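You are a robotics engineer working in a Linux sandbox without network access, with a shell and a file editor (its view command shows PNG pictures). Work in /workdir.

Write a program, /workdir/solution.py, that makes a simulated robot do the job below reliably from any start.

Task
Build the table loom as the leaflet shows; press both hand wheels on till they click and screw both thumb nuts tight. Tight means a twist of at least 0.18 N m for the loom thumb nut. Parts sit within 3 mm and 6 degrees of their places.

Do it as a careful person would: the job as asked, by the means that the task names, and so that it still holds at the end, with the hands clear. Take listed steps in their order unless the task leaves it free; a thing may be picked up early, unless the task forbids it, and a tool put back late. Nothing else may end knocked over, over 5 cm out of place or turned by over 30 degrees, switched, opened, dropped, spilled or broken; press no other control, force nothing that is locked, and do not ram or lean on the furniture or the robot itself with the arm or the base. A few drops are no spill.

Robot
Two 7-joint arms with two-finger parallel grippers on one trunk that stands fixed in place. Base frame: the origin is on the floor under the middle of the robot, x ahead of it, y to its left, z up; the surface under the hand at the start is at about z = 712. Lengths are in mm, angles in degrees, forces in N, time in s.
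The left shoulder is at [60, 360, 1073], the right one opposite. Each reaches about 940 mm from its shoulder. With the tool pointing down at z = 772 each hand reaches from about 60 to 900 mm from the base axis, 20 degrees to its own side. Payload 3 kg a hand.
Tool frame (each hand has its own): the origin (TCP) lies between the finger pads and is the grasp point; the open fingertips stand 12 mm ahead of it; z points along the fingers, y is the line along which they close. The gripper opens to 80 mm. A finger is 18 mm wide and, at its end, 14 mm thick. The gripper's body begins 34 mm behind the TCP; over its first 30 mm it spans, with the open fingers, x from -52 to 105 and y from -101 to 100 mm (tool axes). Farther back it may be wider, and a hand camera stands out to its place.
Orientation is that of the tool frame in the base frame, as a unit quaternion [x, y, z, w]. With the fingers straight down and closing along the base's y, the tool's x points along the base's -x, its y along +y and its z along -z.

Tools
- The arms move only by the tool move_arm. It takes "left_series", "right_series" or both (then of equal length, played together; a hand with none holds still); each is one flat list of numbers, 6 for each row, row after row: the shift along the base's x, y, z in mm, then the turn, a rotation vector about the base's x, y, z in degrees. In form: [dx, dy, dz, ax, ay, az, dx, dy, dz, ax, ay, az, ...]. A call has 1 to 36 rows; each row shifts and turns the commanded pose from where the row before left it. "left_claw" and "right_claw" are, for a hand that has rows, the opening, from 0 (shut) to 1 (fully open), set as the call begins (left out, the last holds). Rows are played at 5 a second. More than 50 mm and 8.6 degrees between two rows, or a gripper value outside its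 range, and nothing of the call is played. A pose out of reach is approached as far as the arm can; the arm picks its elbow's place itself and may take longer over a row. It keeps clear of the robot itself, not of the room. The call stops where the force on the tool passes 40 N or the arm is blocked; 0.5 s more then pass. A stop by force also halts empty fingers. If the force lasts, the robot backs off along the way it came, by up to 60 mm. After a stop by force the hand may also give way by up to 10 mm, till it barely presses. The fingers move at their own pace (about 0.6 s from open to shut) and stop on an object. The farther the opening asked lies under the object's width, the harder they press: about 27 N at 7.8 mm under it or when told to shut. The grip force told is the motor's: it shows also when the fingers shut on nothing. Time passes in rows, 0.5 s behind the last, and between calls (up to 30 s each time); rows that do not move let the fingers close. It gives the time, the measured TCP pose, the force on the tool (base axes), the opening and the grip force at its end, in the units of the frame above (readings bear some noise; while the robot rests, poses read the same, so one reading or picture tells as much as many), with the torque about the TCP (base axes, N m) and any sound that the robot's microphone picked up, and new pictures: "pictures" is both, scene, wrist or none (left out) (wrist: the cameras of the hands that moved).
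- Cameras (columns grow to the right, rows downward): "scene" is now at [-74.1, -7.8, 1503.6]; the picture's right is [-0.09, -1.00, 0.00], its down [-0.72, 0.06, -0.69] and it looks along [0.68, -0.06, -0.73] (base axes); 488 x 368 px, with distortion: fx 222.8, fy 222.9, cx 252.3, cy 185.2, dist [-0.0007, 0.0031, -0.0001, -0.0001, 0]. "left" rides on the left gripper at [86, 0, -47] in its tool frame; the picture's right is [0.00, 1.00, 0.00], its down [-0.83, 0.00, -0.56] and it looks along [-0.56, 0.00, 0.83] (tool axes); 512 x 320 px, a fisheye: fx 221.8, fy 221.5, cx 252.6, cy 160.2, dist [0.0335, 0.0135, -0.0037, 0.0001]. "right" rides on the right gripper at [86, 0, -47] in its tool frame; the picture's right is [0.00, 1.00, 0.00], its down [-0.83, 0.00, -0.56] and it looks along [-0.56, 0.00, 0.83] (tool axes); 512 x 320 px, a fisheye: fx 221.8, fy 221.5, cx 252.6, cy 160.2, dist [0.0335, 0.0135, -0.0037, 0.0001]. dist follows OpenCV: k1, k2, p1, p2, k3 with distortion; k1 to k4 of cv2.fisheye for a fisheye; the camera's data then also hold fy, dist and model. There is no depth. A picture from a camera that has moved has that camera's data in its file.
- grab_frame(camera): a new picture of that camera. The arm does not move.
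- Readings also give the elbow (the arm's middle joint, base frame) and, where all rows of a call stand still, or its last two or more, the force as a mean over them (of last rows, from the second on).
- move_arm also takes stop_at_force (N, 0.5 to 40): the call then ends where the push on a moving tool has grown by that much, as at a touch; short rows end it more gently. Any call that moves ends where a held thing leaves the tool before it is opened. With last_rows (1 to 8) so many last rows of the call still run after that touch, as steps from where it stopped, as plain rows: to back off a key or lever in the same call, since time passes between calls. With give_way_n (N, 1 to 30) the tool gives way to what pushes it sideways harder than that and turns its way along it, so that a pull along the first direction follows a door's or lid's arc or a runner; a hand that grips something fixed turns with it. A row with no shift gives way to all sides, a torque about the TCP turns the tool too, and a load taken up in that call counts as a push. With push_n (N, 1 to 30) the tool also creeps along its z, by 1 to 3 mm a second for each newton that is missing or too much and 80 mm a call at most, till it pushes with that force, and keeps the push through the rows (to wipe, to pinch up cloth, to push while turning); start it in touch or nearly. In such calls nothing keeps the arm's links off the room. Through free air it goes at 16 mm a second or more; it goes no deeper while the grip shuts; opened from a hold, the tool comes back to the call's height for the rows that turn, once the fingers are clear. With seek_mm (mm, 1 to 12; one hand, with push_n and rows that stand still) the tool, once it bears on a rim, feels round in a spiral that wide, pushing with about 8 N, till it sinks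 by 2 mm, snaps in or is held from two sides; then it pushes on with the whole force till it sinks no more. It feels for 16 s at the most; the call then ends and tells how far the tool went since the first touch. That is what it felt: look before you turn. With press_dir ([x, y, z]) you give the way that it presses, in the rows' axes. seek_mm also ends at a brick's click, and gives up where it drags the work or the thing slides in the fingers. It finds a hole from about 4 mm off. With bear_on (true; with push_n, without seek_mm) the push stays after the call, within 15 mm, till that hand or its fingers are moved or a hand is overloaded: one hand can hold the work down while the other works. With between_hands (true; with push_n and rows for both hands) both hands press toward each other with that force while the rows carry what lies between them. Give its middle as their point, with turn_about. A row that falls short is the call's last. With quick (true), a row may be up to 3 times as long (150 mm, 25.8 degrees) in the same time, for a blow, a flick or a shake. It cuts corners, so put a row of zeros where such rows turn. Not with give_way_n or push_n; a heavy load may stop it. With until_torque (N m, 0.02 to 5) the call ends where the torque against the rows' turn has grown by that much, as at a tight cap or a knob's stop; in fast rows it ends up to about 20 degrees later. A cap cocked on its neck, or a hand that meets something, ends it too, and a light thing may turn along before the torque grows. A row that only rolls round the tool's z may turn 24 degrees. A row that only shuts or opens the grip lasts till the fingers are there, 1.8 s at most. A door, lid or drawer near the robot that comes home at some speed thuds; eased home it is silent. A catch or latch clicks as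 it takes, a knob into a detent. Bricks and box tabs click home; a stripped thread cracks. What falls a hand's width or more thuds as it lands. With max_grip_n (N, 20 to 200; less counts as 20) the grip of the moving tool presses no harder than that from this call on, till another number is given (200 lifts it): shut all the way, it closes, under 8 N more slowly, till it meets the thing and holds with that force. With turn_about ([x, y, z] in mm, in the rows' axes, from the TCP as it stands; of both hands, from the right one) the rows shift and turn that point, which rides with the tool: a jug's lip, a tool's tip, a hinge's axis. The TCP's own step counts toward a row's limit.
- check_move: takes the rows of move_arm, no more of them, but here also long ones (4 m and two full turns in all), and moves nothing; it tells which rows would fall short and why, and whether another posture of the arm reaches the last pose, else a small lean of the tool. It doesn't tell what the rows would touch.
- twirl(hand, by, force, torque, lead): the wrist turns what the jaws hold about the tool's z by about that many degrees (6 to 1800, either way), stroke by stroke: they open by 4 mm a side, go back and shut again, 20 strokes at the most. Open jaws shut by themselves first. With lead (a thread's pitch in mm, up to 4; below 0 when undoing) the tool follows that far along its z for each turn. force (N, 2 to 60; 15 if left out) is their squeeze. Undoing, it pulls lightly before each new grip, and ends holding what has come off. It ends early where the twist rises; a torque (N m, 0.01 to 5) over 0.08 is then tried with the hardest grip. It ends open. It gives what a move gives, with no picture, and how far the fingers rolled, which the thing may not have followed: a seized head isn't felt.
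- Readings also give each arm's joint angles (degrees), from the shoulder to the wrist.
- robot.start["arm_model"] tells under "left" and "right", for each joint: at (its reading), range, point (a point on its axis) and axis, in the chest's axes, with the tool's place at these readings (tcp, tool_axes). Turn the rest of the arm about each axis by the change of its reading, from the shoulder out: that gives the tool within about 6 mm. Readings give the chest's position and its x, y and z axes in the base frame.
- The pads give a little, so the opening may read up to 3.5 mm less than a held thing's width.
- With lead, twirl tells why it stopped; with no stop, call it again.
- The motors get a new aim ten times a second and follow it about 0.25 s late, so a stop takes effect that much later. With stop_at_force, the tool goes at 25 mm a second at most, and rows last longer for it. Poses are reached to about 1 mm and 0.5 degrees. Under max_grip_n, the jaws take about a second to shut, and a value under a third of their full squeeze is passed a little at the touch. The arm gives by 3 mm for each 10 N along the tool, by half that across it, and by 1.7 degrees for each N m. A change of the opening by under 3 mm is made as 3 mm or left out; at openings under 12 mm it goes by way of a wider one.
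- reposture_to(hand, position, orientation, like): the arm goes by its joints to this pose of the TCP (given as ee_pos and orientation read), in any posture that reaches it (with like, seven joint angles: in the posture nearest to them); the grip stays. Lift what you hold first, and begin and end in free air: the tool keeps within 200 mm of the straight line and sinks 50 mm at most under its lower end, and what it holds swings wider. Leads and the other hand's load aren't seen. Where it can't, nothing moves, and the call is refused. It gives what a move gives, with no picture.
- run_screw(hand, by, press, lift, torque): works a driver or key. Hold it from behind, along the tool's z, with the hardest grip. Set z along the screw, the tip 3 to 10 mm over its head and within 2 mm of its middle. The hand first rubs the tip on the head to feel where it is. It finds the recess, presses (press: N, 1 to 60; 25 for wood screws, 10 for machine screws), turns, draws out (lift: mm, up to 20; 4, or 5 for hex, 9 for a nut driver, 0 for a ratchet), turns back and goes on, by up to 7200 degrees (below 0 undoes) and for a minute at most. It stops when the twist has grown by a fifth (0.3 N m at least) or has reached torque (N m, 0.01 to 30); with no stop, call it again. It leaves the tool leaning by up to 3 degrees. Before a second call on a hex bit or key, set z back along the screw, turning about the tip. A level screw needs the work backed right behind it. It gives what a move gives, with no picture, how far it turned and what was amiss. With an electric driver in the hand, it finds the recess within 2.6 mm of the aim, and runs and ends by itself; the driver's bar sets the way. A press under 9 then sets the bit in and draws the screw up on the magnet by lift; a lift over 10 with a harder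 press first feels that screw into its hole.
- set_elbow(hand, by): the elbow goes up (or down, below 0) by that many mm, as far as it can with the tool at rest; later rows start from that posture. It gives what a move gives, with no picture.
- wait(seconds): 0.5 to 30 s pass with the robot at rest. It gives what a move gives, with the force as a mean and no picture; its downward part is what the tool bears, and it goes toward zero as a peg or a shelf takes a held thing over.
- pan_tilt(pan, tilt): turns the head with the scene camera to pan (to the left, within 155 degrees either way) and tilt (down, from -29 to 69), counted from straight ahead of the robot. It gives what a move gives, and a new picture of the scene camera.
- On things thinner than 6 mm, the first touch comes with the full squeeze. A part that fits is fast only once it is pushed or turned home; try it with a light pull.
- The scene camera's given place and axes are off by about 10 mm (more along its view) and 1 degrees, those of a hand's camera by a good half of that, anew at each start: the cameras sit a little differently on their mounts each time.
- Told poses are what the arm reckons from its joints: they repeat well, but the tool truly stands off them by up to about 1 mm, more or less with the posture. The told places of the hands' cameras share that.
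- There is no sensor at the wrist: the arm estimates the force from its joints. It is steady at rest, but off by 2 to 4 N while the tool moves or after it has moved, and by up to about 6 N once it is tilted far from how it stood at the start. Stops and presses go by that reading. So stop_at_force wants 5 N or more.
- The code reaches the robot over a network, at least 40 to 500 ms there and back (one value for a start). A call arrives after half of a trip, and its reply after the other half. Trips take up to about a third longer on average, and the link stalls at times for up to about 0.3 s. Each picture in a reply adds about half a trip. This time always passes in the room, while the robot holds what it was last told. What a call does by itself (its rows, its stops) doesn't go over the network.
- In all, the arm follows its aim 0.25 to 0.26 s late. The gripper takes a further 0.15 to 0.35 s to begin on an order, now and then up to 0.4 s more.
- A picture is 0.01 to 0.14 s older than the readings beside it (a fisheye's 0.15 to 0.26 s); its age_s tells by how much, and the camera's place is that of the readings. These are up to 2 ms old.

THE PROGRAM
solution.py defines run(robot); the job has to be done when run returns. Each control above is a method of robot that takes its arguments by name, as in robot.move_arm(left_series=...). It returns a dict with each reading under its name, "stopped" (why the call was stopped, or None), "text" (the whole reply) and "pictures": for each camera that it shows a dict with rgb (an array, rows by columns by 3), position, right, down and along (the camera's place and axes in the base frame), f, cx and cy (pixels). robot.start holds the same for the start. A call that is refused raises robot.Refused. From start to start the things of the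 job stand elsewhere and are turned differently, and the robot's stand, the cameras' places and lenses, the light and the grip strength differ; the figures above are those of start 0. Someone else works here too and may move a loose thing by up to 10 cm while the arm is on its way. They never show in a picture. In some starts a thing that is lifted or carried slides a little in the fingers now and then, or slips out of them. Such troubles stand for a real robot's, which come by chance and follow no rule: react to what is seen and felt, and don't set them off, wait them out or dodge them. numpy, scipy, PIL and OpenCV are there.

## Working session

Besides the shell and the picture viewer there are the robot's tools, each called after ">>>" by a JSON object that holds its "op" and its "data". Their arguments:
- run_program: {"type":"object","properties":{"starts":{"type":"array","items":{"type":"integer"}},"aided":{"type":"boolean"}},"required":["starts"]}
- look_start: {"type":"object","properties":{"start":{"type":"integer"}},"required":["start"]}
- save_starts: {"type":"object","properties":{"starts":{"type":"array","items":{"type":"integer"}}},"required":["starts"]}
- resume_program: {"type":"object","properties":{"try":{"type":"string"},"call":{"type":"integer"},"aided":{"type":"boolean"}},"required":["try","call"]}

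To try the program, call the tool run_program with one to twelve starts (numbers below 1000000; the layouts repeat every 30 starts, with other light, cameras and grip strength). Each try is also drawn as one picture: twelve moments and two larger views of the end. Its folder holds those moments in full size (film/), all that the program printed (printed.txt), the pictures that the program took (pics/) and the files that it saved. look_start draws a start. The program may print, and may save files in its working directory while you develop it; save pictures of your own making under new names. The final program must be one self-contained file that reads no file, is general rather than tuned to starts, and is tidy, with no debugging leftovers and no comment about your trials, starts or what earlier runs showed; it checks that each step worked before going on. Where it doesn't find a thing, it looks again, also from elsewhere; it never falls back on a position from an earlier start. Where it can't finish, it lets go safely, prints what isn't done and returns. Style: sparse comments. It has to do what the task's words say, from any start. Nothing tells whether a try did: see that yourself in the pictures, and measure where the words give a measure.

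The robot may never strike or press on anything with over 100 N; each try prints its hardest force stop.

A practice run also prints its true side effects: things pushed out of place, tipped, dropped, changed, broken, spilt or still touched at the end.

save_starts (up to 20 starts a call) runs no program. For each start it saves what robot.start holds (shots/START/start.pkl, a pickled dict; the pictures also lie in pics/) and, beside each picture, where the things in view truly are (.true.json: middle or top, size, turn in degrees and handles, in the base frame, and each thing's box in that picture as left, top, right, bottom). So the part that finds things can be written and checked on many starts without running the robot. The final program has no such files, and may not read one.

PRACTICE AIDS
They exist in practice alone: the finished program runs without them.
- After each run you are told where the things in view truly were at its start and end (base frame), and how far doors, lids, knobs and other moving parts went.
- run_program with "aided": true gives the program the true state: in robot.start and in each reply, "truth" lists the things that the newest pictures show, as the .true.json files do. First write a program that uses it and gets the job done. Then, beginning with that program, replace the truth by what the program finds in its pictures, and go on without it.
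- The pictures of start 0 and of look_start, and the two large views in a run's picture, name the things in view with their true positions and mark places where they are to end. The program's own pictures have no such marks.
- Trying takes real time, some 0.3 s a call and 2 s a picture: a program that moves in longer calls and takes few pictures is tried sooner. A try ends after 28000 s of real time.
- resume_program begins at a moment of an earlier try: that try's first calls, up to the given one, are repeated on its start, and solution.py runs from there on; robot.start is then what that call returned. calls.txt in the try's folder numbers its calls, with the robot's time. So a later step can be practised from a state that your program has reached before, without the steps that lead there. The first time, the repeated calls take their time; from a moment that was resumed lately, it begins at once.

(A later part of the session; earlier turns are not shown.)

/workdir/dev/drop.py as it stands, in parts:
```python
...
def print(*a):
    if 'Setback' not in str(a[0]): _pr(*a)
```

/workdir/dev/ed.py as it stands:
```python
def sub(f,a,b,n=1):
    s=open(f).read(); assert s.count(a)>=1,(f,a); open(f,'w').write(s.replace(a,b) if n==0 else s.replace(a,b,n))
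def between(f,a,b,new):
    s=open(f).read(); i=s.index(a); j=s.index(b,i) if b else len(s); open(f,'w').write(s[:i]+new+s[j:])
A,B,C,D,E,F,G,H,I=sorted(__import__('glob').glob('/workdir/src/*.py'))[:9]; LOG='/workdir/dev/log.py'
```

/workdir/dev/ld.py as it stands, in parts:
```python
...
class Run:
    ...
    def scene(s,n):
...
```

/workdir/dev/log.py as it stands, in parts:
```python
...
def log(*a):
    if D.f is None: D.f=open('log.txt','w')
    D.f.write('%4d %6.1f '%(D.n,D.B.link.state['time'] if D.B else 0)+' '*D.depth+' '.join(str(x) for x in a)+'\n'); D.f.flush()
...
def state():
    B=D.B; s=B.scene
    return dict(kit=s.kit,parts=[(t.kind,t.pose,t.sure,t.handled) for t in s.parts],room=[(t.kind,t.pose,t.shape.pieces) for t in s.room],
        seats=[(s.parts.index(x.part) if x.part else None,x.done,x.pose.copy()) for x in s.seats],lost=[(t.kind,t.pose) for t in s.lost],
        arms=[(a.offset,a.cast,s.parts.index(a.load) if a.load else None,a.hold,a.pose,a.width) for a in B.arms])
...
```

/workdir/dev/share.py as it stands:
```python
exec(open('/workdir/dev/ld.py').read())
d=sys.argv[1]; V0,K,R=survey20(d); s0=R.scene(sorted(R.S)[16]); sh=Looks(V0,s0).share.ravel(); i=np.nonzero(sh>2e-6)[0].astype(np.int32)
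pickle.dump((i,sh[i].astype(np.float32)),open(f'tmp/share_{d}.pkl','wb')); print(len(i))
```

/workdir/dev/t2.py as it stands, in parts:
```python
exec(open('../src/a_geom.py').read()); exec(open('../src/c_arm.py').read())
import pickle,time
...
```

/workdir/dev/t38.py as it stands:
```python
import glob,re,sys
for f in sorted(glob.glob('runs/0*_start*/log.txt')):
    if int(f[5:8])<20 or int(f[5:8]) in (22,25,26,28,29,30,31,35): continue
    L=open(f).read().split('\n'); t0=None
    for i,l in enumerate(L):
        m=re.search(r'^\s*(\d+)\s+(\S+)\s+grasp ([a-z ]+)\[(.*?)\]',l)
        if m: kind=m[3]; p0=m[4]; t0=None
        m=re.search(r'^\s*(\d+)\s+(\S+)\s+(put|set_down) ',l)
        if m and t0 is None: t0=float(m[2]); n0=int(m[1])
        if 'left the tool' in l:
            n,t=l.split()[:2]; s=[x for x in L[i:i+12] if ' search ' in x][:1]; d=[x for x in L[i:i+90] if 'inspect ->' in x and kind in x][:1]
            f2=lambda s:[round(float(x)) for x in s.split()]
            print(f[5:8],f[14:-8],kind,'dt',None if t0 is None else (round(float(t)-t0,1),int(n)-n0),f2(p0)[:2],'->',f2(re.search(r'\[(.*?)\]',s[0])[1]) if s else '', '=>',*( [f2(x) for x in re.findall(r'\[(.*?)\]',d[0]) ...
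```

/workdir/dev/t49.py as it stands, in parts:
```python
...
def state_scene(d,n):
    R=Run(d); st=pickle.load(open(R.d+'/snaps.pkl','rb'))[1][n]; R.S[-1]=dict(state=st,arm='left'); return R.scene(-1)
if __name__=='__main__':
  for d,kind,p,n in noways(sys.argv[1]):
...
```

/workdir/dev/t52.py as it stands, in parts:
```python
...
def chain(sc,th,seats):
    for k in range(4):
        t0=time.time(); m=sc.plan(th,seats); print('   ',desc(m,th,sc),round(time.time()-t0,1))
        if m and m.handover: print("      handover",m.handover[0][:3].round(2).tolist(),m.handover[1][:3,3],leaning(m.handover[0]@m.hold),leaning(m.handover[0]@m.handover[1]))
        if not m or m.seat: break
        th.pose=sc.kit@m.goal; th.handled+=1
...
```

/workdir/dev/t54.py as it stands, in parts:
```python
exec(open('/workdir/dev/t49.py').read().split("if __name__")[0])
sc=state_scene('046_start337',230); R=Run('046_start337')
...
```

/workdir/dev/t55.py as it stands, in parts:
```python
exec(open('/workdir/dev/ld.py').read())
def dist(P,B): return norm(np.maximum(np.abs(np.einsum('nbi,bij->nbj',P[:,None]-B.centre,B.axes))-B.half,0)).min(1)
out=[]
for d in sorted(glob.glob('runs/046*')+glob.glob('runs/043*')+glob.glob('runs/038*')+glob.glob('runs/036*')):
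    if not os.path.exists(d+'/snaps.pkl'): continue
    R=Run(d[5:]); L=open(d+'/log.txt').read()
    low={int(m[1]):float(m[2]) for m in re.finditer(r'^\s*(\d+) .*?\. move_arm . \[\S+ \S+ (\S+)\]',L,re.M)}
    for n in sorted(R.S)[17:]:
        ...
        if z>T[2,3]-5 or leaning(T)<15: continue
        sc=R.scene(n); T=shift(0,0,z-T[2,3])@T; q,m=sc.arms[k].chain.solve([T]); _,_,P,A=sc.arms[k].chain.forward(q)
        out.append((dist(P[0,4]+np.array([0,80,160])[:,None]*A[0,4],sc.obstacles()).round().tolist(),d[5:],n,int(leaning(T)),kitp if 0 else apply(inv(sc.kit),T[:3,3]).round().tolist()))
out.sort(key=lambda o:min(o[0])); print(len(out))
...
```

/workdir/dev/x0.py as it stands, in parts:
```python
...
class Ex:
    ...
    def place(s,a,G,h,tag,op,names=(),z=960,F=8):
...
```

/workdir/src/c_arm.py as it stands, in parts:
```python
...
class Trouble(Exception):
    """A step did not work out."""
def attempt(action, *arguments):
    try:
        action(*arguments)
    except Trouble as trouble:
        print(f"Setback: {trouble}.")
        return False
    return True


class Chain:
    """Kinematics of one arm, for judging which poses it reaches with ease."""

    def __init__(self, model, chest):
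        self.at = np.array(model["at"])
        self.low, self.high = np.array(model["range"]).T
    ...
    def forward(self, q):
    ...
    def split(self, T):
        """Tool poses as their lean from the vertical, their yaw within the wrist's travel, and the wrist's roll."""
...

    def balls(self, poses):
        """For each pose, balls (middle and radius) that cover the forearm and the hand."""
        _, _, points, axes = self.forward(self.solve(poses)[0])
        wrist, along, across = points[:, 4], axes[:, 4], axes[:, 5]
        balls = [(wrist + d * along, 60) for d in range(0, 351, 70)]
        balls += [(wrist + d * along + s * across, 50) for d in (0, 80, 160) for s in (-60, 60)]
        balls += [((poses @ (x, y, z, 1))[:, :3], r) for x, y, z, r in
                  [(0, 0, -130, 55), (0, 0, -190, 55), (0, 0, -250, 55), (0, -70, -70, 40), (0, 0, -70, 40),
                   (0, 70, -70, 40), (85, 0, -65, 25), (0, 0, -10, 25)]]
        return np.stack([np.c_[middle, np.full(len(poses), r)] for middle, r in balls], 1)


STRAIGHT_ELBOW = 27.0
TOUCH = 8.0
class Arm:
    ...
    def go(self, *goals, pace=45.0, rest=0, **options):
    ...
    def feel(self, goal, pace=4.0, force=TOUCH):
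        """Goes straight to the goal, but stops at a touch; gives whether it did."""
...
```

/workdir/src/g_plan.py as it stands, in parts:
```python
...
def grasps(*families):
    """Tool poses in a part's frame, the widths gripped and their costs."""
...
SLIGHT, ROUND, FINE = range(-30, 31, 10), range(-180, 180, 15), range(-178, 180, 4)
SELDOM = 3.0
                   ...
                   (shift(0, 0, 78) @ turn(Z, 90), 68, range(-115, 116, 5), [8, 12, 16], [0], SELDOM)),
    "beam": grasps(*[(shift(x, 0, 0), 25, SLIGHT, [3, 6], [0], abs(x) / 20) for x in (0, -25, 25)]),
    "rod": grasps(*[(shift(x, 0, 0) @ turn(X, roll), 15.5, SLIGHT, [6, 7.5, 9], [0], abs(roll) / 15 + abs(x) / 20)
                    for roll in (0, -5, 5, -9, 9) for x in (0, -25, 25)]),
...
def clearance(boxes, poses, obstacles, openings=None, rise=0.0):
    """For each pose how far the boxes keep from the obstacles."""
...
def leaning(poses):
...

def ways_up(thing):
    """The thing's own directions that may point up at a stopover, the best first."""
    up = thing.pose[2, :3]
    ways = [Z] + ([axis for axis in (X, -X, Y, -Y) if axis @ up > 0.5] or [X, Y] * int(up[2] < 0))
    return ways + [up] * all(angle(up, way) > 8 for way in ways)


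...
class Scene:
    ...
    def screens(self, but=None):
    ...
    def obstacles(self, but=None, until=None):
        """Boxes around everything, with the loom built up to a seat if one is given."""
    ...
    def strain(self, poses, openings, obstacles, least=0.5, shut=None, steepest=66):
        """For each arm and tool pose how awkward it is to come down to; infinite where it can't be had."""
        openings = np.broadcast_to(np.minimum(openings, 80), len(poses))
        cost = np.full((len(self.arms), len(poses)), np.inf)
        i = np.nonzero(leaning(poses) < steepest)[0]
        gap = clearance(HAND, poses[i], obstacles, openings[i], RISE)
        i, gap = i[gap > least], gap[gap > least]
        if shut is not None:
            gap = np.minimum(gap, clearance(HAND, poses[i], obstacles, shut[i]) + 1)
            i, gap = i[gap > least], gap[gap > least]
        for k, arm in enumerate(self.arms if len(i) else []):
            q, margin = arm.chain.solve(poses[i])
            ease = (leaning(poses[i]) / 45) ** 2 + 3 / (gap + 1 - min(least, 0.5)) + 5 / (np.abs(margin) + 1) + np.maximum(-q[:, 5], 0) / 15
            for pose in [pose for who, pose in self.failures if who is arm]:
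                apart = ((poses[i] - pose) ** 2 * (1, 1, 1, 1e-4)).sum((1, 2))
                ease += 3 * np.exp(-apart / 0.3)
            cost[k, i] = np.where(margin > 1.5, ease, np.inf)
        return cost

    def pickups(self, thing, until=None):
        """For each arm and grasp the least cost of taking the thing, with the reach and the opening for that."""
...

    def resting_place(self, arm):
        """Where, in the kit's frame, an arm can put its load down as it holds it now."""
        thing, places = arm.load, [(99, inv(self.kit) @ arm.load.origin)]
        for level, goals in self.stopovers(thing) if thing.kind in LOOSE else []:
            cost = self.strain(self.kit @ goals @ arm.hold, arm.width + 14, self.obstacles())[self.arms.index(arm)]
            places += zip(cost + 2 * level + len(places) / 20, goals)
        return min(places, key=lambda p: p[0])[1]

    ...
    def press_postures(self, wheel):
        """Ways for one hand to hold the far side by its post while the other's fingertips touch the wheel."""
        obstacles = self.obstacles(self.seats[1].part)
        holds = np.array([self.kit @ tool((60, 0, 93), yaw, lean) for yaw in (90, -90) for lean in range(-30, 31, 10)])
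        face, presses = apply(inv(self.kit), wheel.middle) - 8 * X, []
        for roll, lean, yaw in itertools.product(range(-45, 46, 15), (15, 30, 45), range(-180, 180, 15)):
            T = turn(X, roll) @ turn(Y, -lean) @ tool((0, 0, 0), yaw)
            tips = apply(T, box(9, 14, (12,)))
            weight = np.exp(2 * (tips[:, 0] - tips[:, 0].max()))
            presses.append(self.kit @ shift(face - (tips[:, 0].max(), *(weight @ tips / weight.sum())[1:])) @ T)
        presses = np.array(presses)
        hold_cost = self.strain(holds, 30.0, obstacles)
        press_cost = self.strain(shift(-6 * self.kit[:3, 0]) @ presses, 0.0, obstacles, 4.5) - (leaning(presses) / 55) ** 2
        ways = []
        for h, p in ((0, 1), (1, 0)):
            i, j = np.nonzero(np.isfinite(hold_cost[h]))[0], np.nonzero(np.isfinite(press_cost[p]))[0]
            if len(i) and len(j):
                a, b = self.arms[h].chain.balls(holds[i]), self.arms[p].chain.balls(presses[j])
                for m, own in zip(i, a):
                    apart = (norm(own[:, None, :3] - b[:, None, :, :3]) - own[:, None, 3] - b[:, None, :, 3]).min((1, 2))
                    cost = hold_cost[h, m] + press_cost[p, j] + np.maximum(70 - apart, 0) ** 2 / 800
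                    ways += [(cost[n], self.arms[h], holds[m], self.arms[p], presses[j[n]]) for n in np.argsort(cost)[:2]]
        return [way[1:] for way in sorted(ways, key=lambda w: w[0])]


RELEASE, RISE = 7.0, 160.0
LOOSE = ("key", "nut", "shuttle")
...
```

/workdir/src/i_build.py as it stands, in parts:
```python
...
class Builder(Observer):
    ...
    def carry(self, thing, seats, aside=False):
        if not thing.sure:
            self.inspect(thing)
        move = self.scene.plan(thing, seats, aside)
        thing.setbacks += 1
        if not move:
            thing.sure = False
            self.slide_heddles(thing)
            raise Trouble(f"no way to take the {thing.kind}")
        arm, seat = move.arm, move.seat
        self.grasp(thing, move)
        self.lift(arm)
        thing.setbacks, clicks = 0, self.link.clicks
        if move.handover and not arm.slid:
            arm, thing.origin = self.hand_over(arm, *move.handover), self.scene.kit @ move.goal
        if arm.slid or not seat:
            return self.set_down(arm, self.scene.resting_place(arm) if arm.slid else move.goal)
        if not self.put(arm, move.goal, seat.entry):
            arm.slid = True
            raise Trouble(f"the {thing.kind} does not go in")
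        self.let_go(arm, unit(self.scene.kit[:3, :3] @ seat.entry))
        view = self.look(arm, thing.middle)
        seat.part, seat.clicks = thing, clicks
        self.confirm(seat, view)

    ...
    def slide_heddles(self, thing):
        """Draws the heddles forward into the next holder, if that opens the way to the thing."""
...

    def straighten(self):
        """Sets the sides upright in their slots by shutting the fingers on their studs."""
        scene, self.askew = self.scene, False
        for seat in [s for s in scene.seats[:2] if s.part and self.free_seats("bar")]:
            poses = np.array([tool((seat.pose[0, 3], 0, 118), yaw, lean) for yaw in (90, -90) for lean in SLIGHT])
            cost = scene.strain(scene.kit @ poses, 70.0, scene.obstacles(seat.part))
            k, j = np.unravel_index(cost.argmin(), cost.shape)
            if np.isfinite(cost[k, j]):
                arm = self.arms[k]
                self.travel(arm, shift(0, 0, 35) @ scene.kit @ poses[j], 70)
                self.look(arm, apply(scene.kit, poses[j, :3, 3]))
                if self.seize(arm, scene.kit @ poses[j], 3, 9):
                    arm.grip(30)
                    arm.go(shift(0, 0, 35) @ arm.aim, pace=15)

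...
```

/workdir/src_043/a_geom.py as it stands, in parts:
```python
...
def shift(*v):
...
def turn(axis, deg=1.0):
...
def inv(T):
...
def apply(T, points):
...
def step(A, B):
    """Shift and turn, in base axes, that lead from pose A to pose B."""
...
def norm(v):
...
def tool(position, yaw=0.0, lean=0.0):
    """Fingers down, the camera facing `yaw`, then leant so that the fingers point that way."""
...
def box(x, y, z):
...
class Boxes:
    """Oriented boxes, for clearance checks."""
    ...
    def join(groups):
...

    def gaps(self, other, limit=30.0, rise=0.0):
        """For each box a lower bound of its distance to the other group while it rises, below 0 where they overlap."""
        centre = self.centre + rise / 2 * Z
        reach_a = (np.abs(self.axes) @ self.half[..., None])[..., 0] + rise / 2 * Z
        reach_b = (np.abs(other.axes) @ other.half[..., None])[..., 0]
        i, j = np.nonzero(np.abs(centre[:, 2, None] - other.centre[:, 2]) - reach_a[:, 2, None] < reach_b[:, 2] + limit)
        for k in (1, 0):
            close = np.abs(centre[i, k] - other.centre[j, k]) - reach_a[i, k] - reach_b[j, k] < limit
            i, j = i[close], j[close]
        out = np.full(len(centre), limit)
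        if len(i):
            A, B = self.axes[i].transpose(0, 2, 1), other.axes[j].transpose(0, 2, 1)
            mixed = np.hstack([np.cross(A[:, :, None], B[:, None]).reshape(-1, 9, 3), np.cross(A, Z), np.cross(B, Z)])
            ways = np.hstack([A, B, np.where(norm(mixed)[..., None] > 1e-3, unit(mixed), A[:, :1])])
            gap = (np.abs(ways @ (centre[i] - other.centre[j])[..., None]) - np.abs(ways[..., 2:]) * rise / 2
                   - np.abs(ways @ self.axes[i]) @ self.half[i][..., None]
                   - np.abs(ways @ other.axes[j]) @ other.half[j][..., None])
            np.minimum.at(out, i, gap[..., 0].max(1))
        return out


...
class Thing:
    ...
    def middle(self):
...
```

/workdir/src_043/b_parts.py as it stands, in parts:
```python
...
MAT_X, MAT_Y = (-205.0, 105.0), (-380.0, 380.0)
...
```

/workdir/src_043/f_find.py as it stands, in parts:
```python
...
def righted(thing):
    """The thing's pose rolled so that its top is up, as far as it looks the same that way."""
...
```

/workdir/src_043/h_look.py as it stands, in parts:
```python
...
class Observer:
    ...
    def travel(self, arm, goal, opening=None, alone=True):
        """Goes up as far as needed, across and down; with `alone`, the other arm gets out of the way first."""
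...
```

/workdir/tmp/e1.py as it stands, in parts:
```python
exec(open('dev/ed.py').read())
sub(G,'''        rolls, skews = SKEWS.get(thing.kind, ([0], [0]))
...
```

```bash
cd /workdir && export OMP_NUM_THREADS=1 OPENBLAS_NUM_THREADS=1; sed -i 's/\*A\[0,4\],sc/*A[0,4]*sc.arms[k].side,sc/' dev/t55.py; timeout 400 python3 dev/t55.py | head -14; cat > dev/t56.py <<'E'
exec(open('/workdir/dev/t49.py').read().split("if __name__")[0])
old=Chain.balls
import inspect,textwrap
src=open('src/c_arm.py').read(); i=src.index('    def balls'); j=src.index('STRAIGHT_ELBOW =')
exec(textwrap.dedent(src[i:j]).replace("axes[:, 4], axes","axes[:, 4] * np.sign(self.point[0, 1]), axes"))
for d in ('046_start326','046_start334','043_start323'):
    L=open('runs/%s/log.txt'%d).read()
    for m in re.finditer(r'^\s*(\d+) .*? press (left|right) wheel',L,re.M):
        sc=state_scene(d,int(m[1])); w=[s for s in sc.seats if s.kind=='wheel'][m[2]=='right'].part
        for f in (old,balls):
            Chain.balls=f; h,H,p,P=sc.press_postures(w)[0]
            a,b=balls(h.chain,[H])[0],balls(p.chain,np.array([P]))[0]
            print(d,m[2],h.name,H[:3,2],p.name,P[:3,2],P[:3,0],'apart',(norm(a[:,None,:3]-b[None,:,:3])-a[:,None,3]-b[None,:,3]).min().round())
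E
sed -i 's/balls(h.chain,\[H\])/balls(h.chain,np.array([H]))/' dev/t56.py; python3 dev/t56.py
```

```text
272
[75.0, 118.0, 185.0] 046_start337 285 32 [159.0, 22.0, 47.0]
[82.0, 134.0, 205.0] 046_start337 270 36 [157.0, 20.0, 76.0]
[83.0, 134.0, 204.0] 046_start337 252 36 [159.0, 20.0, 76.0]
[85.0, 127.0, 194.0] 046_start337 221 31 [161.0, 21.0, 58.0]
[88.0, 132.0, 198.0] 046_start337 236 31 [159.0, 22.0, 62.0]
[90.0, 129.0, 182.0] 038_start5 60 29 [120.0, 144.0, 0.0]
[94.0, 133.0, 188.0] 046_start335 61 29 [118.0, 144.0, 4.0]
[111.0, 157.0, 206.0] 038_start2 216 17 [117.0, 153.0, 6.0]
[115.0, 153.0, 198.0] 036_start210 91 36 [136.0, 123.0, -1.0]
[115.0, 154.0, 201.0] 038_start0 94 36 [136.0, 122.0, -0.0]
[115.0, 159.0, 207.0] 046_start332 212 17 [120.0, 154.0, 8.0]
[116.0, 154.0, 201.0] 046_start330 94 35 [137.0, 124.0, -0.0]
[133.0, 187.0, 248.0] 036_start204 387 49 [-73.0, -170.0, 5.0]
046_start326 left right [-0.  0. -1.] left [ 0.26 -0.25 -0.93] [-0.84  0.42 -0.35] apart 76.0
046_start326 left right [-0.  0. -1.] left [ 0.26 -0.25 -0.93] [-0.84  0.42 -0.35] apart 76.0
046_start326 right right [-0.  0. -1.] left [ 0.5  -0.22 -0.84] [-0.84 -0.37 -0.4 ] apart 59.0
046_start326 right right [-0.    0.17 -0.98] left [ 0.5  -0.22 -0.84] [-0.84 -0.37 -0.4 ] apart 66.0
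046_start334 left right [-0. -0. -1.] left [ 0.26 -0.25 -0.93] [-0.48  0.8  -0.35] apart 71.0
046_start334 left right [-0. -0. -1.] left [ 0.26 -0.25 -0.93] [-0.48  0.8  -0.35] apart 71.0
046_start334 right right [-0. -0. -1.] left [ 0.5  -0.23 -0.84] [-0.84 -0.37 -0.4 ] apart 65.0
046_start334 right right [-0. -0. -1.] left [ 0.5  -0.23 -0.84] [-0.84 -0.37 -0.4 ] apart 65.0
043_start323 left right [-0.  0. -1.] left [ 0.26 -0.25 -0.93] [-0.84  0.42 -0.35] apart 70.0
043_start323 left right [-0.  0. -1.] left [ 0.26 -0.25 -0.93] [-0.84  0.42 -0.35] apart 70.0
043_start323 right right [-0.  0. -1.] left [ 0.5  -0.23 -0.84] [-0.84 -0.37 -0.4 ] apart 63.0
043_start323 right right [ 0.    0.17 -0.98] left [ 0.5  -0.23 -0.84] [-0.84 -0.37 -0.4 ] apart 67.0
```

```bash
cd /workdir && export OMP_NUM_THREADS=1 OPENBLAS_NUM_THREADS=1; cat > tmp/e.py <<'E'
exec(open('dev/ed.py').read())
sub(A,'''    def gaps(self, other''','''    def distances(self, points):
        inside = np.einsum("nbi,bij->nbj", points[:, None] - self.centre, self.axes)
        return norm(np.maximum(np.abs(inside) - self.half, 0)).min(1)

    def gaps(self, other''')
sub(C,"points[:, 4], axes[:, 4], axes[:, 5]","points[:, 4], axes[:, 4] * np.sign(self.point[0, 1]), axes[:, 5]")
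sub(G,"np.maximum(70 - apart, 0) ** 2 / 800","np.maximum(62 - apart, 0) ** 2 / 800")
sub(G,"""            ease = (leaning(poses[i]) / 45) ** 2 + 3 / (gap + 1 - min(least, 0.5)) + 5 / (np.abs(margin) + 1) + np.maximum(-q[:, 5], 0) / 15
""","""            ease = (leaning(poses[i]) / 45) ** 2 + 3 / (gap + 1 - min(least, 0.5)) + 5 / (np.abs(margin) + 1)
            wrist = arm.chain.forward(q)[2][:, 4]
            ease += np.maximum(-q[:, 5], 0) / 15 + np.maximum(WRIST_ROOM - obstacles.distances(wrist), 0) / 8
""")
sub(G,"RELEASE, RISE = 7.0, 160.0","RELEASE, RISE, WRIST_ROOM = 7.0, 160.0, 105.0")
sub(I,"""                return True
            arm.go(shift(0, 0, 2) @ arm.aim)
        return False
""","""                return True
            blocked = "blocked" in self.link.state["stopped"]
            arm.go(shift(0, 0, 2) @ arm.aim)
            if blocked:
                self.scene.failures += [(arm, goal)] * 5
                break
        return False
""")
sub(G,"""    "beam": grasps(*[(shift(x, 0, 0), 25, SLIGHT, [3, 6], [0], abs(x) / 20) for x in (0, -25, 25)]),
""","""    "beam": grasps(*[(shift(x, 0, 0), 25, SLIGHT, [3, 6], [0], abs(x) / 20) for x in (0, -25, 25)],
                   *[(shift(x, 0, 0) @ turn(X, roll), 25, SLIGHT[2:5], [8, 9.5], [0], SELDOM)
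                     for roll in range(-20, 21, 5) for x in (0, -25, 25)]),
""")
E
python3 tmp/e.py; sed -i 's/for f in (old,balls)/for f in (old,)/; s/^exec(textwrap.*/balls=old/' dev/t56.py; python3 dev/t56.py | cut -c1-110; python3 dev/t49.py '046_*';  python3 dev/t49.py '038_*' | cut -c1-170
```

```text
046_start326 left right [-0.  0. -1.] left [ 0.26 -0.25 -0.93] [-0.93  0.18 -0.31] apart 65.0
046_start326 right right [-0.  0. -1.] left [ 0.5  -0.22 -0.84] [-0.84 -0.37 -0.4 ] apart 59.0
046_start334 left right [-0. -0. -1.] left [ 0.26 -0.25 -0.93] [-0.48  0.8  -0.35] apart 71.0
046_start334 right right [-0. -0. -1.] left [ 0.5  -0.23 -0.84] [-0.84 -0.37 -0.4 ] apart 65.0
043_start323 left right [-0.  0. -1.] left [ 0.26 -0.25 -0.93] [-0.93  0.18 -0.31] apart 65.0
043_start323 right right [-0.  0. -1.] left [ 0.5  -0.23 -0.84] [-0.84 -0.37 -0.4 ] apart 63.0
046_start330 832 key [95. 48. -1.] up [-0.  0.  1.] lift [15.1] inf NONE
046_start337 385 beam [  11. -272.   -0.] up [ 0.01 -0.01  1.  ] lift [7.8] 4.4 r c4.8 w25 o41 pick(l15 y180 m33) put(l14 y180 m32) hold[0. 
038_start1 438 rod [  13. -138.   -5.] up [ 0.01 -0.01  1.  ] lift [5.8] inf NONE
038_start1 627 nut [-25. -54.   6.] up [ 0.  0. -1.] lift [14.8] inf NONE
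038_start10 210 beam [   3. -112.  -13.] up [0.11 0.   0.99] lift [-13.5] inf NONE
038_start10 231 beam [  -8. -112.  -13.] up [-0.03  0.    1.  ] lift [-14.6] inf NONE
038_start2 293 key [156. 144.  -7.] up [-0. -0. -1.] lift [14.8] inf NONE
038_start2 476 wheel [ -73. -168.   -6.] up [-1. -0.  0.] lift [8.8] 4.3 r c10.3 w39 o55 pick(l14 y29 m35) put(l87 y-24 m-1) hold[-8.
038_start2 643 yellow heddle [-65. 152.  23.] up [-0.    0.49  0.87] lift [10.2] 3.3 r c4.4 w9 o16 pick(l29 y-27 m36) put(l0 y0 m32) hold[ 0.  0.
038_start4 497 nut [-45. -70.  12.] up [1. 0. 0.] lift [-10.3] inf NONE
038_start5 449 rod [  10. -118.   -9.] up [ 0.01 -0.    1.  ] lift [-10.4] inf NONE
038_start5 466 rod [  -3. -118.  -11.] up [0. 0. 1.] lift [-10.4] inf NONE
038_start6 279 wheel [-86.  27.   2.] up [-0.95  0.    0.3 ] lift [-1.6] inf NONE
038_start6 954 nut [-10. -28.  18.] up [ 1.    0.03 -0.05] lift [-4.7] inf NONE
038_start6 970 nut [ -9. -25.   6.] up [-0.  0.  1.] lift [-13.6] inf NONE
038_start6 1019 nut [  0. -26.  12.] up [-0.05  0.08 -1.  ] lift [-12.8] inf NONE
```

```bash
cd /workdir && export OMP_NUM_THREADS=1 OPENBLAS_NUM_THREADS=1; cat > dev/t57.py <<'E'
exec(open('/workdir/dev/t49.py').read().split("if __name__")[0])
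def touches(thing):
    corners=apply(thing.pose,thing.shape.corners); top=np.r_[thing.middle[:2],corners[:,2].max()]
    out=[]
    for way,lean,yaw in itertools.product(range(0,360,45),(0,15,30,45),range(0,360,30)):
        if lean or not way:
            T=turn(Z,way)@turn(Y,lean)@tool((0,0,0),yaw); tips=apply(T,box(9,14,(12,))); w=np.exp(2*(tips[:,2].min()-tips[:,2]))
            out.append(shift(top-w@tips/w.sum())@T)
    return np.array(out)
for d,n,kind,p in (('046_start330',832,'key',(95,48,-1)),('038_start1',438,'rod',(13,-138,-5)),('038_start2',293,'key',(156,144,-7)),('038_start6',279,'wheel',(-86,27,2)),('046_start337',385,'beam',(11,-272,0))):
    sc=state_scene(d,n); th=min([t for t in sc.parts if t.kind==kind],key=lambda t:norm(apply(inv(sc.kit),t.middle)-p)); th.setbacks=3; th.pose=righted(th)
    P=touches(th); ob=sc.obstacles(th); c=sc.strain(P,0.,ob); k,j=np.unravel_index(c.argmin(),c.shape)
    print(d,kind,'touch',np.isfinite(c).sum(),c.min().round(1),P[j,:3,2])
    home=th.pose; walls=Boxes.join([t.boxes for t in sc.screens(th)]); now=clearance(th.shape.boxes,[home],walls)[0]; t0=time.time()
    for a in range(0,360,45):
        row=[]
        for dist in (15,30,60,100):
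            s=apply(turn(Z,a),X*dist); gap=clearance(th.shape.boxes,[shift(s*f)@home for f in np.linspace(.1,1,10)],walls).min()
            if gap<min(now,0)-1.5: break
            th.pose=shift(s)@home; row.append('%d:%.0f/%.0f'%(dist,sc.pickups(th)[0].min(),(c+sc.strain(shift(s)@P,0.,ob)).min()))
        th.pose=home
        if row: print('   ',a,*row)
    print('   now',now.round(1),'t',round(time.time()-t0))
E
python3 dev/t57.py
```

```text
046_start330 key touch 0 inf [ 0.  0. -1.]
    0 15:inf/inf 30:inf/inf 60:inf/inf
    45 15:inf/inf 30:inf/inf 60:inf/inf
    90 15:inf/inf 30:inf/inf 60:inf/inf 100:3/inf
    135 15:inf/inf
    225 15:inf/inf
    270 15:inf/inf 30:inf/inf 60:inf/inf 100:8/inf
    315 15:inf/inf 30:inf/inf 60:inf/inf
   now 11.0 t 263
038_start1 rod touch 13 0.9 [ 0.    0.5  -0.87]
    0 15:inf/2
    180 15:inf/2
    225 15:inf/2
    270 15:2/1
    315 15:5/2
   now -0.9 t 5
038_start2 key touch 1 7.3 [ 0.5  -0.5  -0.71]
    90 15:10/14 30:8/14 60:7/11 100:5/9
    135 15:10/15 30:5/inf 60:8/13 100:6/inf
    180 15:inf/inf 30:8/inf 60:inf/inf
    225 15:inf/16 30:inf/inf 60:inf/inf 100:inf/inf
    270 15:inf/15 30:inf/15
   now 3.1 t 132
038_start6 wheel touch 8 1.1 [ 0.5  -0.   -0.87]
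    90 15:inf/2 30:4/2 60:inf/inf 100:4/3
    135 15:5/3 30:1/4
    180 15:5/3 30:1/3
    225 15:5/5 30:1/3
    270 15:inf/5 30:inf/inf 60:inf/2 100:7/3
   now -2.8 t 5
046_start337 beam touch 217 0.4 [-0.  0. -1.]
    45 15:4/1
    90 15:2/1
    135 15:4/1
   now 1.3 t 1
```

```bash
cd /workdir && python3 dev/t38.py | grep -v "^038\|^044\|^045\|^04[012]" | sed 's/dt //' | awk '{print}' | cut -c1-110 | tail -48; ls -d runs/0[2-4]*_start* | wc -l
```

```text
027 127 key None [-170, -100] -> [-170, -100, 24] => [-170, -100, 0] [0, 0, 1]
027 127 key (1.3, 1) [-170, -100] -> [-170, -101, 99] => [-152, -110, -5] [0, 1, 0]
027 127 rod (0.6, 1) [20, -345] -> [20, -344, 21] => [19, -346, -3] [0, 0, 1]
027 130 key (4.7, 2) [-146, 308] -> [-178, 287, 32] => [-171, 299, -5] [0, 1, 0]
027 131 key (5.2, 2) [118, 88] -> [-170, -310, 62] =>
027 131 key None [-78, 243] -> [-78, 243, 24] => [-79, 242, -1] [0, 0, 1]
027 132 key (6.4, 3) [-111, 94] -> [-155, -310, 34] => [-116, 138, -1] [0, 0, 1]
027 132 beam (1.6, 1) [12, -235] -> [12, -235, 54] => [12, -234, 0] [0, 0, 1]
027 134 beam (1.3, 1) [12, -235] -> [12, -235, 54] => [13, -236, -1] [0, 0, 1]
027 134 wheel (1.3, 1) [-134, -174] -> [-134, -174, 106] => [-114, -178, -2] [-1, 0, 0]
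027 134 wheel (3.2, 2) [-114, -178] -> [-170, -310, 53] => [-174, -298, -6] [-1, 0, 0]
032 150 key (1.3, 1) [-140, -310] -> [-140, -309, 99] => [-136, -314, 0] [1, 0, 0]
032 150 wheel (1.2, 1) [-134, -174] -> [-134, -174, 91] => [-158, -186, 2] [-1, 0, 0]
032 150 wheel (0.7, 1) [-170, 290] -> [-169, 291, 33] => [-172, 296, 5] [0, 0, 1]
032 150 wheel None [-172, 296] -> [-173, 296, 29] => [-165, 296, 5] [0, 0, 1]
032 150 wheel (3.3, 2) [-165, 296] -> [-151, 251, 121] => [-137, 249, -4] [-1, 0, 0]
032 150 wheel (3.5, 2) [-170, 290] -> [-174, 291, 50] => [-168, 289, -4] [-1, 0, 0]
032 150 wheel (1.4, 1) [-170, 290] -> [-168, 289, 49] => [-169, 289, -3] [-1, 0, 0]
032 154 shuttle (4.5, 2) [-170, -338] -> [-115, -226, 154] => [-121, -240, 3] [0, 0, 1]
032 157 rod (1.2, 1) [20, -344] -> [20, -345, 84] => [18, -346, -5] [0, 0, 1]
032 157 nut (1.8, 1) [-219, -362] -> [-110, -114, 112] => [-132, -176, -4] [0, 0, 1]
032 169 key (1.2, 1) [-125, -310] -> [-124, -310, 54] => [-103, -292, -4] [0, 1, 0]
032 169 rod (3.6, 2) [20, -295] -> [12, -146, 154] => [17, -175, -5] [0, 0, 1]
034 185 side (1.7, 1) [-50, 344] -> [-52, 344, 178] => [-49, 434, -2] [0, 1, 0]
034 188 key (4.2, 1) [-104, 411] -> [-178, 286, 34] => [-136, 270, -1] [0, 0, -1]
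034 188 wheel None [-134, -234] -> [-134, -233, 30] => [-148, -236, 4] [1, 0, 0]
034 188 yellow heddle (1.9, 1) [22, 170] -> [22, 169, 169] => [23, 165, 25] [0, 0, 1]
034 194 blue heddle None [24, 226] -> [25, 225, 51] => [24, 224, 26] [0, 0, 1]
036 200 bar (1.3, 1) [-172, 30] -> [-173, 31, 92] => [-173, 30, -1] [0, 0, -1]
036 201 wheel (2.9, 2) [-134, -234] -> [-107, -121, 105] => [-183, -116, 5] [0, 0, 1]
036 201 rod (0.7, 1) [20, -344] -> [20, -343, 22] => [19, -346, -4] [0, 0, 1]
036 202 bar (1.9, 1) [-172, 31] -> [-173, 31, 144] => [-173, 30, -1] [0, 0, -1]
036 203 wheel (1.4, 1) [-134, -174] -> [-135, -174, 106] => [-125, -175, 1] [-1, 0, 0]
036 203 blue heddle (2.2, 1) [24, 226] -> [25, 225, 186] => [26, 225, 24] [0, 0, 1]
036 203 nut (3.2, 2) [-193, -226] -> [-86, -129, 111] => [-95, -135, -8] [0, 0, 1]
036 204 beam (1.5, 1) [12, -235] -> [12, -234, 53] => [13, -234, -1] [0, 0, 1]
036 204 wheel (3.8, 2) [-135, -234] -> [-101, -99, 106] => [-69, -171, -4] [1, 0, 0]
036 207 nut (5.1, 3) [-109, 1] -> [-170, -310, 28] =>
036 207 key None [-170, -100] -> [-171, -99, 24] => [-171, -100, -1] [0, 0, 1]
043 314 side (10.4, 2) [-48, 343] -> [61, -2, 183] => [130, 1, 4] [0, 1, 0]
043 319 key (2.9, 2) [-61, -330] -> [-89, -263, 54] => [-80, -285, -1] [1, 0, 0]
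043 320 nut None [23, -388] -> [23, -388, 12] => [23, -388, -12] [0, 0, 1]
043 321 side (2.5, 2) [-50, 284] -> [-50, 285, 122] => [-50, 285, 53] [0, 0, 1]
043 321 beam (1.5, 1) [12, -235] -> [12, -234, 53] => [10, -235, -1] [0, 0, 1]
046 334 key (7.8, 3) [-170, 290] -> [-170, 289, 32] => [-175, 256, -4] [0, 1, 0]
046 337 side (1.2, 1) [-49, 344] -> [-50, 344, 153] => [-49, 345, 52] [0, 0, 1]
046 337 side (9.8, 2) [-49, 345] -> [60, 18, 198] => [144, 20, 22] [0, 1, 0]
046 337 beam (1.1, 1) [12, -235] -> [12, -234, 54] => [11, -272, 0] [0, 0, 1]
148
```

```bash
cd /workdir && export OMP_NUM_THREADS=1 OPENBLAS_NUM_THREADS=1; cat > tmp/e.py <<'E'
exec(open('dev/ed.py').read())
sub(G,'''def ways_up(thing):''','''def touching(point, way, attitude):
    """The tool pose in which the shut fingertips, coming that way, first meet the point."""
    tips = apply(attitude, box(9, 14, (12,)))
    weight = np.exp(2 * (tips @ way - (tips @ way).max()))
    return shift(point - weight @ tips / weight.sum()) @ attitude


def ways_up(thing):''')
between(G,"        face, presses = apply(inv(self.kit), wheel.middle)","        hold_cost = self.strain(holds, 30.0","""        face = apply(inv(self.kit), wheel.middle) - 8 * X
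        presses = self.kit @ [touching(face, X, turn(X, roll) @ turn(Y, -lean) @ tool((0, 0, 0), yaw))
                              for roll, lean, yaw in itertools.product(range(-45, 46, 15), (15, 30, 45), ROUND)]
""")
sub(G,'''    def resting_place(self, arm):''','''    def drags(self, thing):
        """Arms, tool poses and shifts that draw a low thing out by the fingertips on its top, the best first."""
        obstacles, walls = self.obstacles(thing), Boxes.join([t.boxes for t in self.screens(thing)])
        top, pose, ways = np.r_[thing.middle[:2], apply(thing.pose, thing.shape.corners)[:, 2].max()], thing.pose, []
        poses = np.array([touching(top, -Z, turn(Z, bearing) @ turn(Y, lean) @ tool((0, 0, 0), yaw))
                          for bearing, lean, yaw in itertools.product(ROUND[::3], (0, 15, 30, 45), ROUND[::2])])
        start = self.strain(poses, 0.0, obstacles) + leaning(poses) / 15
        for bearing, length in itertools.product(ROUND[::3], (20, 50)):
            way = apply(turn(Z, bearing), length * X)
            gaps = clearance(thing.shape.boxes, [shift(share * way) @ pose for share in np.linspace(0, 1, 8)], walls)
            cost = start + self.strain(shift(way) @ poses, 0.0, obstacles)
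            k, j = np.unravel_index(cost.argmin(), cost.shape)
            x, _, z = apply(inv(self.kit), top + way)
            if gaps.min() > min(gaps[0], 0) - 1.5 and np.isfinite(cost[k, j]) and x > MAT_X[0] + 15 and z < 35:
                thing.pose = shift(way) @ pose
                ways.append((cost[k, j] + min(self.pickups(thing)[0].min(), 20), self.arms[k], poses[j], way))
        thing.pose = pose
        return [way[1:] for way in sorted(ways, key=lambda w: w[0])]

    def resting_place(self, arm):''')
sub(I,'''            self.slide_heddles(thing)
            raise Trouble(f"no way''','''            self.slide_heddles(thing)
            if thing.setbacks > 3:
                self.drag(thing)
            raise Trouble(f"no way''')
sub(I,'''    def straighten(self):''','''    def drag(self, thing):
        """Draws a thing that the fingers can't get round to a freer place."""
        for arm, pose, way in self.scene.drags(thing)[:1]:
            self.scene.failures.append((arm, pose))
            self.travel(arm, shift(0, 0, 30) @ pose, 0)
            if arm.feel(shift(0, 0, -6) @ pose, 2):
                arm.go(shift(0, 0, -2) @ arm.aim)
                arm.feel(shift(way) @ arm.aim, 4, 15)
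                thing.pose = shift(step(pose, arm.pose)[:3] * (0.7, 0.7, 0)) @ thing.pose
            arm.go(shift(0, 0, 35) @ arm.aim, pace=10)

    def straighten(self):''')
E
python3 tmp/e.py; python3 dev/t56.py | cut -c1-110; grep -n "wrap(Builder" dev/log.py | cut -c1-200 | head -8; echo "wrap(Builder,'drag',verbose=True)" >> dev/log.py; tail -22 dev/log.py | cut -c1-200; grep "=====" runs/038_start1/log.txt | awk '$1>430 && $1<460'; grep "=====" runs/038_start6/log.txt | awk '$1>270 && $1<300';  grep "=====" runs/038_start2/log.txt | awk '$1>285 && $1<310'
```

```text
046_start326 left right [-0.  0. -1.] left [ 0.26 -0.25 -0.93] [-0.93  0.18 -0.31] apart 65.0
046_start326 right right [-0.  0. -1.] left [ 0.5  -0.22 -0.84] [-0.84 -0.37 -0.4 ] apart 59.0
046_start334 left right [-0. -0. -1.] left [ 0.26 -0.25 -0.93] [-0.48  0.8  -0.35] apart 71.0
046_start334 right right [-0. -0. -1.] left [ 0.5  -0.23 -0.84] [-0.84 -0.37 -0.4 ] apart 65.0
043_start323 left right [-0.  0. -1.] left [ 0.26 -0.25 -0.93] [-0.93  0.18 -0.31] apart 65.0
043_start323 right right [-0.  0. -1.] left [ 0.5  -0.23 -0.84] [-0.84 -0.37 -0.4 ] apart 63.0
78:for n in 'survey search hand_over grasp put slide_heddles straighten carry review set_down jiggle slide'.split(): wrap(Builder,n)
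79:wrap(Builder,'press',verbose=True); wrap(Builder,'tighten'); wrap(Builder,'screw',after=lambda s,r,a,seat,*x:seat.done,verbose=True)
80:wrap(Builder,'inspect',after=lambda s,r,t,*a:show(t)+' up'+f1(t.pose[2,:3])+terr(t))
81:wrap(Builder,'lower',False,lambda s,r,a,g,e,x:str(r)+' miss'+f1(step(g,a.pose@inv(a.hold)))+('' if r else ' !!'))
82:wrap(Builder,'shows_seated',False,lambda s,r,*a:str(r[0])+('' if r[0] else ' !!'))
83:wrap(Builder,'thread',after=lambda s,r,*a:'caught !!' if r else 'free',before=False); wrap(Builder,'hook',after=lambda s,r,*a:'touched !!' if r else 'free',before=False)
96:wrap(Builder,'adopt',False,lambda s,r,f,l:str(r)+' '+' '.join('%.2f'%m+show(t) for m,t in sorted(f,key=lambda f:-f[0])[:4]))
_mk=Scene.move_kit
def move_kit(self,move):
    K=self.kit; _mk(self,move)
    if D.B: log('kit',f1(self.kit[:3,3]),'yaw %.2f'%heading(self.kit[:3,0]),'by',f1(step(K,self.kit)[:3]))
Scene.move_kit=move_kit
_init=Builder.__init__
def init(self,robot):
    if RESUME: robot.start.setdefault('arm_model',AM)
    _init(self,robot); D.B=self
    if RESUME:
        import base64
        D.n,S=pickle.loads(base64.b64decode(RESUME)); restore(self,S); self.survey=lambda:None
        self.looks=Looks([],self.scene); i,v=S['share']; self.looks.share.ravel()[i]=v
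Builder.__init__=init
_run=run
def run(robot):
    try: _run(robot)
    except KeyboardInterrupt: pass
    except Exception: log(traceback.format_exc()); print(traceback.format_exc()[-600:])
    finally:
        log('END cpu %.0f'%time.process_time()); pickle.dump((D.snaps,D.states),open('snaps.pkl','wb'))
wrap(Builder,'drag',verbose=True)
 438  851.4 ===== left rod cpu 112
 442  861.5 ===== left rod cpu 116
 458  894.2 ===== right rod cpu 117
 279  564.7 ===== left wheel cpu 122
 287  578.9 ===== left wheel cpu 124
 293  590.4 ===== near left key cpu 153
 299  625.8 ===== near left key cpu 169
```

```bash
cd /workdir && export OMP_NUM_THREADS=1 OPENBLAS_NUM_THREADS=1; grep -n "STOP" dev/log.py | cut -c1-200; python3 mk.py resume=038_start1:438 stop="right rod"
```

```text
128:    if STOP and STOP in str(seat): raise KeyboardInterrupt
```

>>> {"op": "resume_program", "data": {"try": "038_start1", "call": 438, "aided": true}}

```text
start 1: the program ran to its end; ended at 901 s after 26 calls; force stops 1, the hardest at 40 N; side effects: none; picture: runs/047_start1/film.png
truly, at the start (base frame, mm): loom side middle [665.0, 235.0, 784.0], turned 0.0 degrees; loom side middle [665.0, 175.0, 784.0], turned 0.0 degrees; loom beam middle [727.0, -285.0, 731.0], turned -90.0 degrees; loom rod middle [735.0, -405.0, 726.0], turned -90.0 degrees; blue heddle middle [740.0, 115.0, 757.0], turned -90.0 degrees; loom beam middle [727.0, -345.0, 731.0], turned -90.0 degrees; loom rod middle [735.0, -455.0, 726.0], turned -90.0 degrees; yellow heddle middle [740.0, 60.0, 757.0], turned -90.0 degrees; bearing key middle [614.0, 306.0, 721.0], turned 4.0 degrees; bearing key middle [632.0, 206.0, 731.0], turned 1.0 degrees; bearing key middle [578.0, 67.0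, 731.0], turned 150.0 degrees; bearing key middle [604.0, -132.0, 731.0], turned -47.0 degrees; loom top bar middle [543.0, -80.0, 731.0], turned 0.0 degrees; loom shuttle middle [511.0, 103.0, 726.0], turned -11.0 degrees; loom hand wheel middle [580.0, -284.0, 738.0], turned -90.0 degrees; loom thumb nut middle [544.0, -424.0, 724.0], turned 41.0 degrees
truly, at the end (base frame, mm): loom side middle [776.0, -110.0, 788.0], turned 90.0 degrees; loom side middle [657.0, -110.0, 788.0], turned -90.0 degrees; loom beam middle [710.0, -10.0, 762.0], turned -90.0 degrees; loom rod middle [729.0, -249.0, 726.0], turned 86.0 degrees; blue heddle middle [740.0, 115.0, 757.0], turned -90.0 degrees; loom beam middle [710.0, -210.0, 762.0], turned -90.0 degrees; loom rod middle [716.0, -49.0, 774.0], turned 90.0 degrees; yellow heddle middle [740.0, 60.0, 757.0], turned -90.0 degrees; bearing key middle [776.0, -211.0, 783.0], turned -90.0 degrees; bearing key middle [656.0, -10.0, 783.0], turned -90.0 degrees; bearing key middle [656.0, -210.0, 783.0], turned -90.0 degrees; bearing key middle [777.0, -10.0, 783.0], turned -90.0 degrees; loom top bar middle [543.0, -80.0, 731.0], turned 0.0 degrees; loom shuttle middle [511.0, 103.0, 726.0], turned -11.0 degrees; loom hand wheel middle [636.0, -11.0, 762.0], turned -90.0 degrees; loom thumb nut middle [544.0, -424.0, 724.0], turned 41.0 degrees
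Setback: no way to take the rod.
Setback: no way to take the rod.
```

```bash
cd /workdir && export OMP_NUM_THREADS=1 OPENBLAS_NUM_THREADS=1; grep -c "passed its limit" runs/047_start1/log.txt runs/038_start1/log.txt; python3 mk.py resume=038_start1:438 stop=heddle
```

```text
runs/047_start1/log.txt:0
runs/038_start1/log.txt:1
```

>>> {"op": "resume_program", "data": {"try": "038_start1", "call": 438, "aided": true}}

```text
start 1: the program ran to its end; ended at 1381 s after 239 calls; force stops 1, the hardest at 40 N; side effects: none; picture: runs/048_start1/film.png
truly, at the start (base frame, mm): loom side middle [665.0, 235.0, 784.0], turned 0.0 degrees; loom side middle [665.0, 175.0, 784.0], turned 0.0 degrees; loom beam middle [727.0, -285.0, 731.0], turned -90.0 degrees; loom rod middle [735.0, -405.0, 726.0], turned -90.0 degrees; blue heddle middle [740.0, 115.0, 757.0], turned -90.0 degrees; loom beam middle [727.0, -345.0, 731.0], turned -90.0 degrees; loom rod middle [735.0, -455.0, 726.0], turned -90.0 degrees; yellow heddle middle [740.0, 60.0, 757.0], turned -90.0 degrees; bearing key middle [614.0, 306.0, 721.0], turned 4.0 degrees; bearing key middle [632.0, 206.0, 731.0], turned 1.0 degrees; bearing key middle [578.0, 67.0, 731.0], turned 150.0 degrees; bearing key middle [604.0, -132.0, 731.0], turned -47.0 degrees; loom top bar middle [543.0, -80.0, 731.0], turned 0.0 degrees; loom shuttle middle [511.0, 103.0, 726.0], turned -11.0 degrees; loom hand wheel middle [580.0, -284.0, 738.0], turned -90.0 degrees; loom thumb nut middle [544.0, -424.0, 724.0], turned 41.0 degrees
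truly, at the end (base frame, mm): loom side middle [776.0, -110.0, 788.0], turned 90.0 degrees; loom side middle [657.0, -110.0, 788.0], turned -90.0 degrees; loom beam middle [710.0, -10.0, 762.0], turned -90.0 degrees; loom rod middle [730.0, -172.0, 765.0], turned -101.0 degrees; blue heddle middle [740.0, 115.0, 757.0], turned -90.0 degrees; loom beam middle [710.0, -210.0, 762.0], turned -90.0 degrees; loom rod middle [717.0, -47.0, 774.0], turned 90.0 degrees; yellow heddle middle [740.0, 60.0, 757.0], turned -90.0 degrees; bearing key middle [776.0, -210.0, 783.0], turned -90.0 degrees; bearing key middle [656.0, -10.0, 783.0], turned -90.0 degrees; bearing key middle [656.0, -210.0, 783.0], turned -90.0 degrees; bearing key middle [777.0, -10.0, 783.0], turned -90.0 degrees; loom top bar middle [543.0, -80.0, 731.0], turned 0.0 degrees; loom shuttle middle [511.0, 103.0, 726.0], turned -11.0 degrees; loom hand wheel middle [636.0, -11.0, 762.0], turned -90.0 degrees; loom thumb nut middle [544.0, -424.0, 724.0], turned 41.0 degrees
Setback: no way to take the rod.
Setback: no way to take the rod.
Setback: no way to take the rod.
Setback: no way to take the rod.
Setback: no way to take the rod.
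Setback: no grip on the rod.
Setback: no way to take the rod.
Setback: no way to take the rod.
Setback: no way to take the rod.
Setback: the rod is not as last seen.
Setback: the rod does not sit right.
Setback: lost the rod.
Setback: no way to take the rod.
Setback: no way to take the rod.
Setback: no way to take the rod.
Setback: no way to take the rod.
Setback: no way to take the rod.
Setback: no way to take the rod.
Setback: no way to take the rod.
Setback: no way to take the rod.
Setback: no way to take the rod.
Not done: right rod, blue heddle, yellow heddle, bar, far nut, near nut, shuttle.
```

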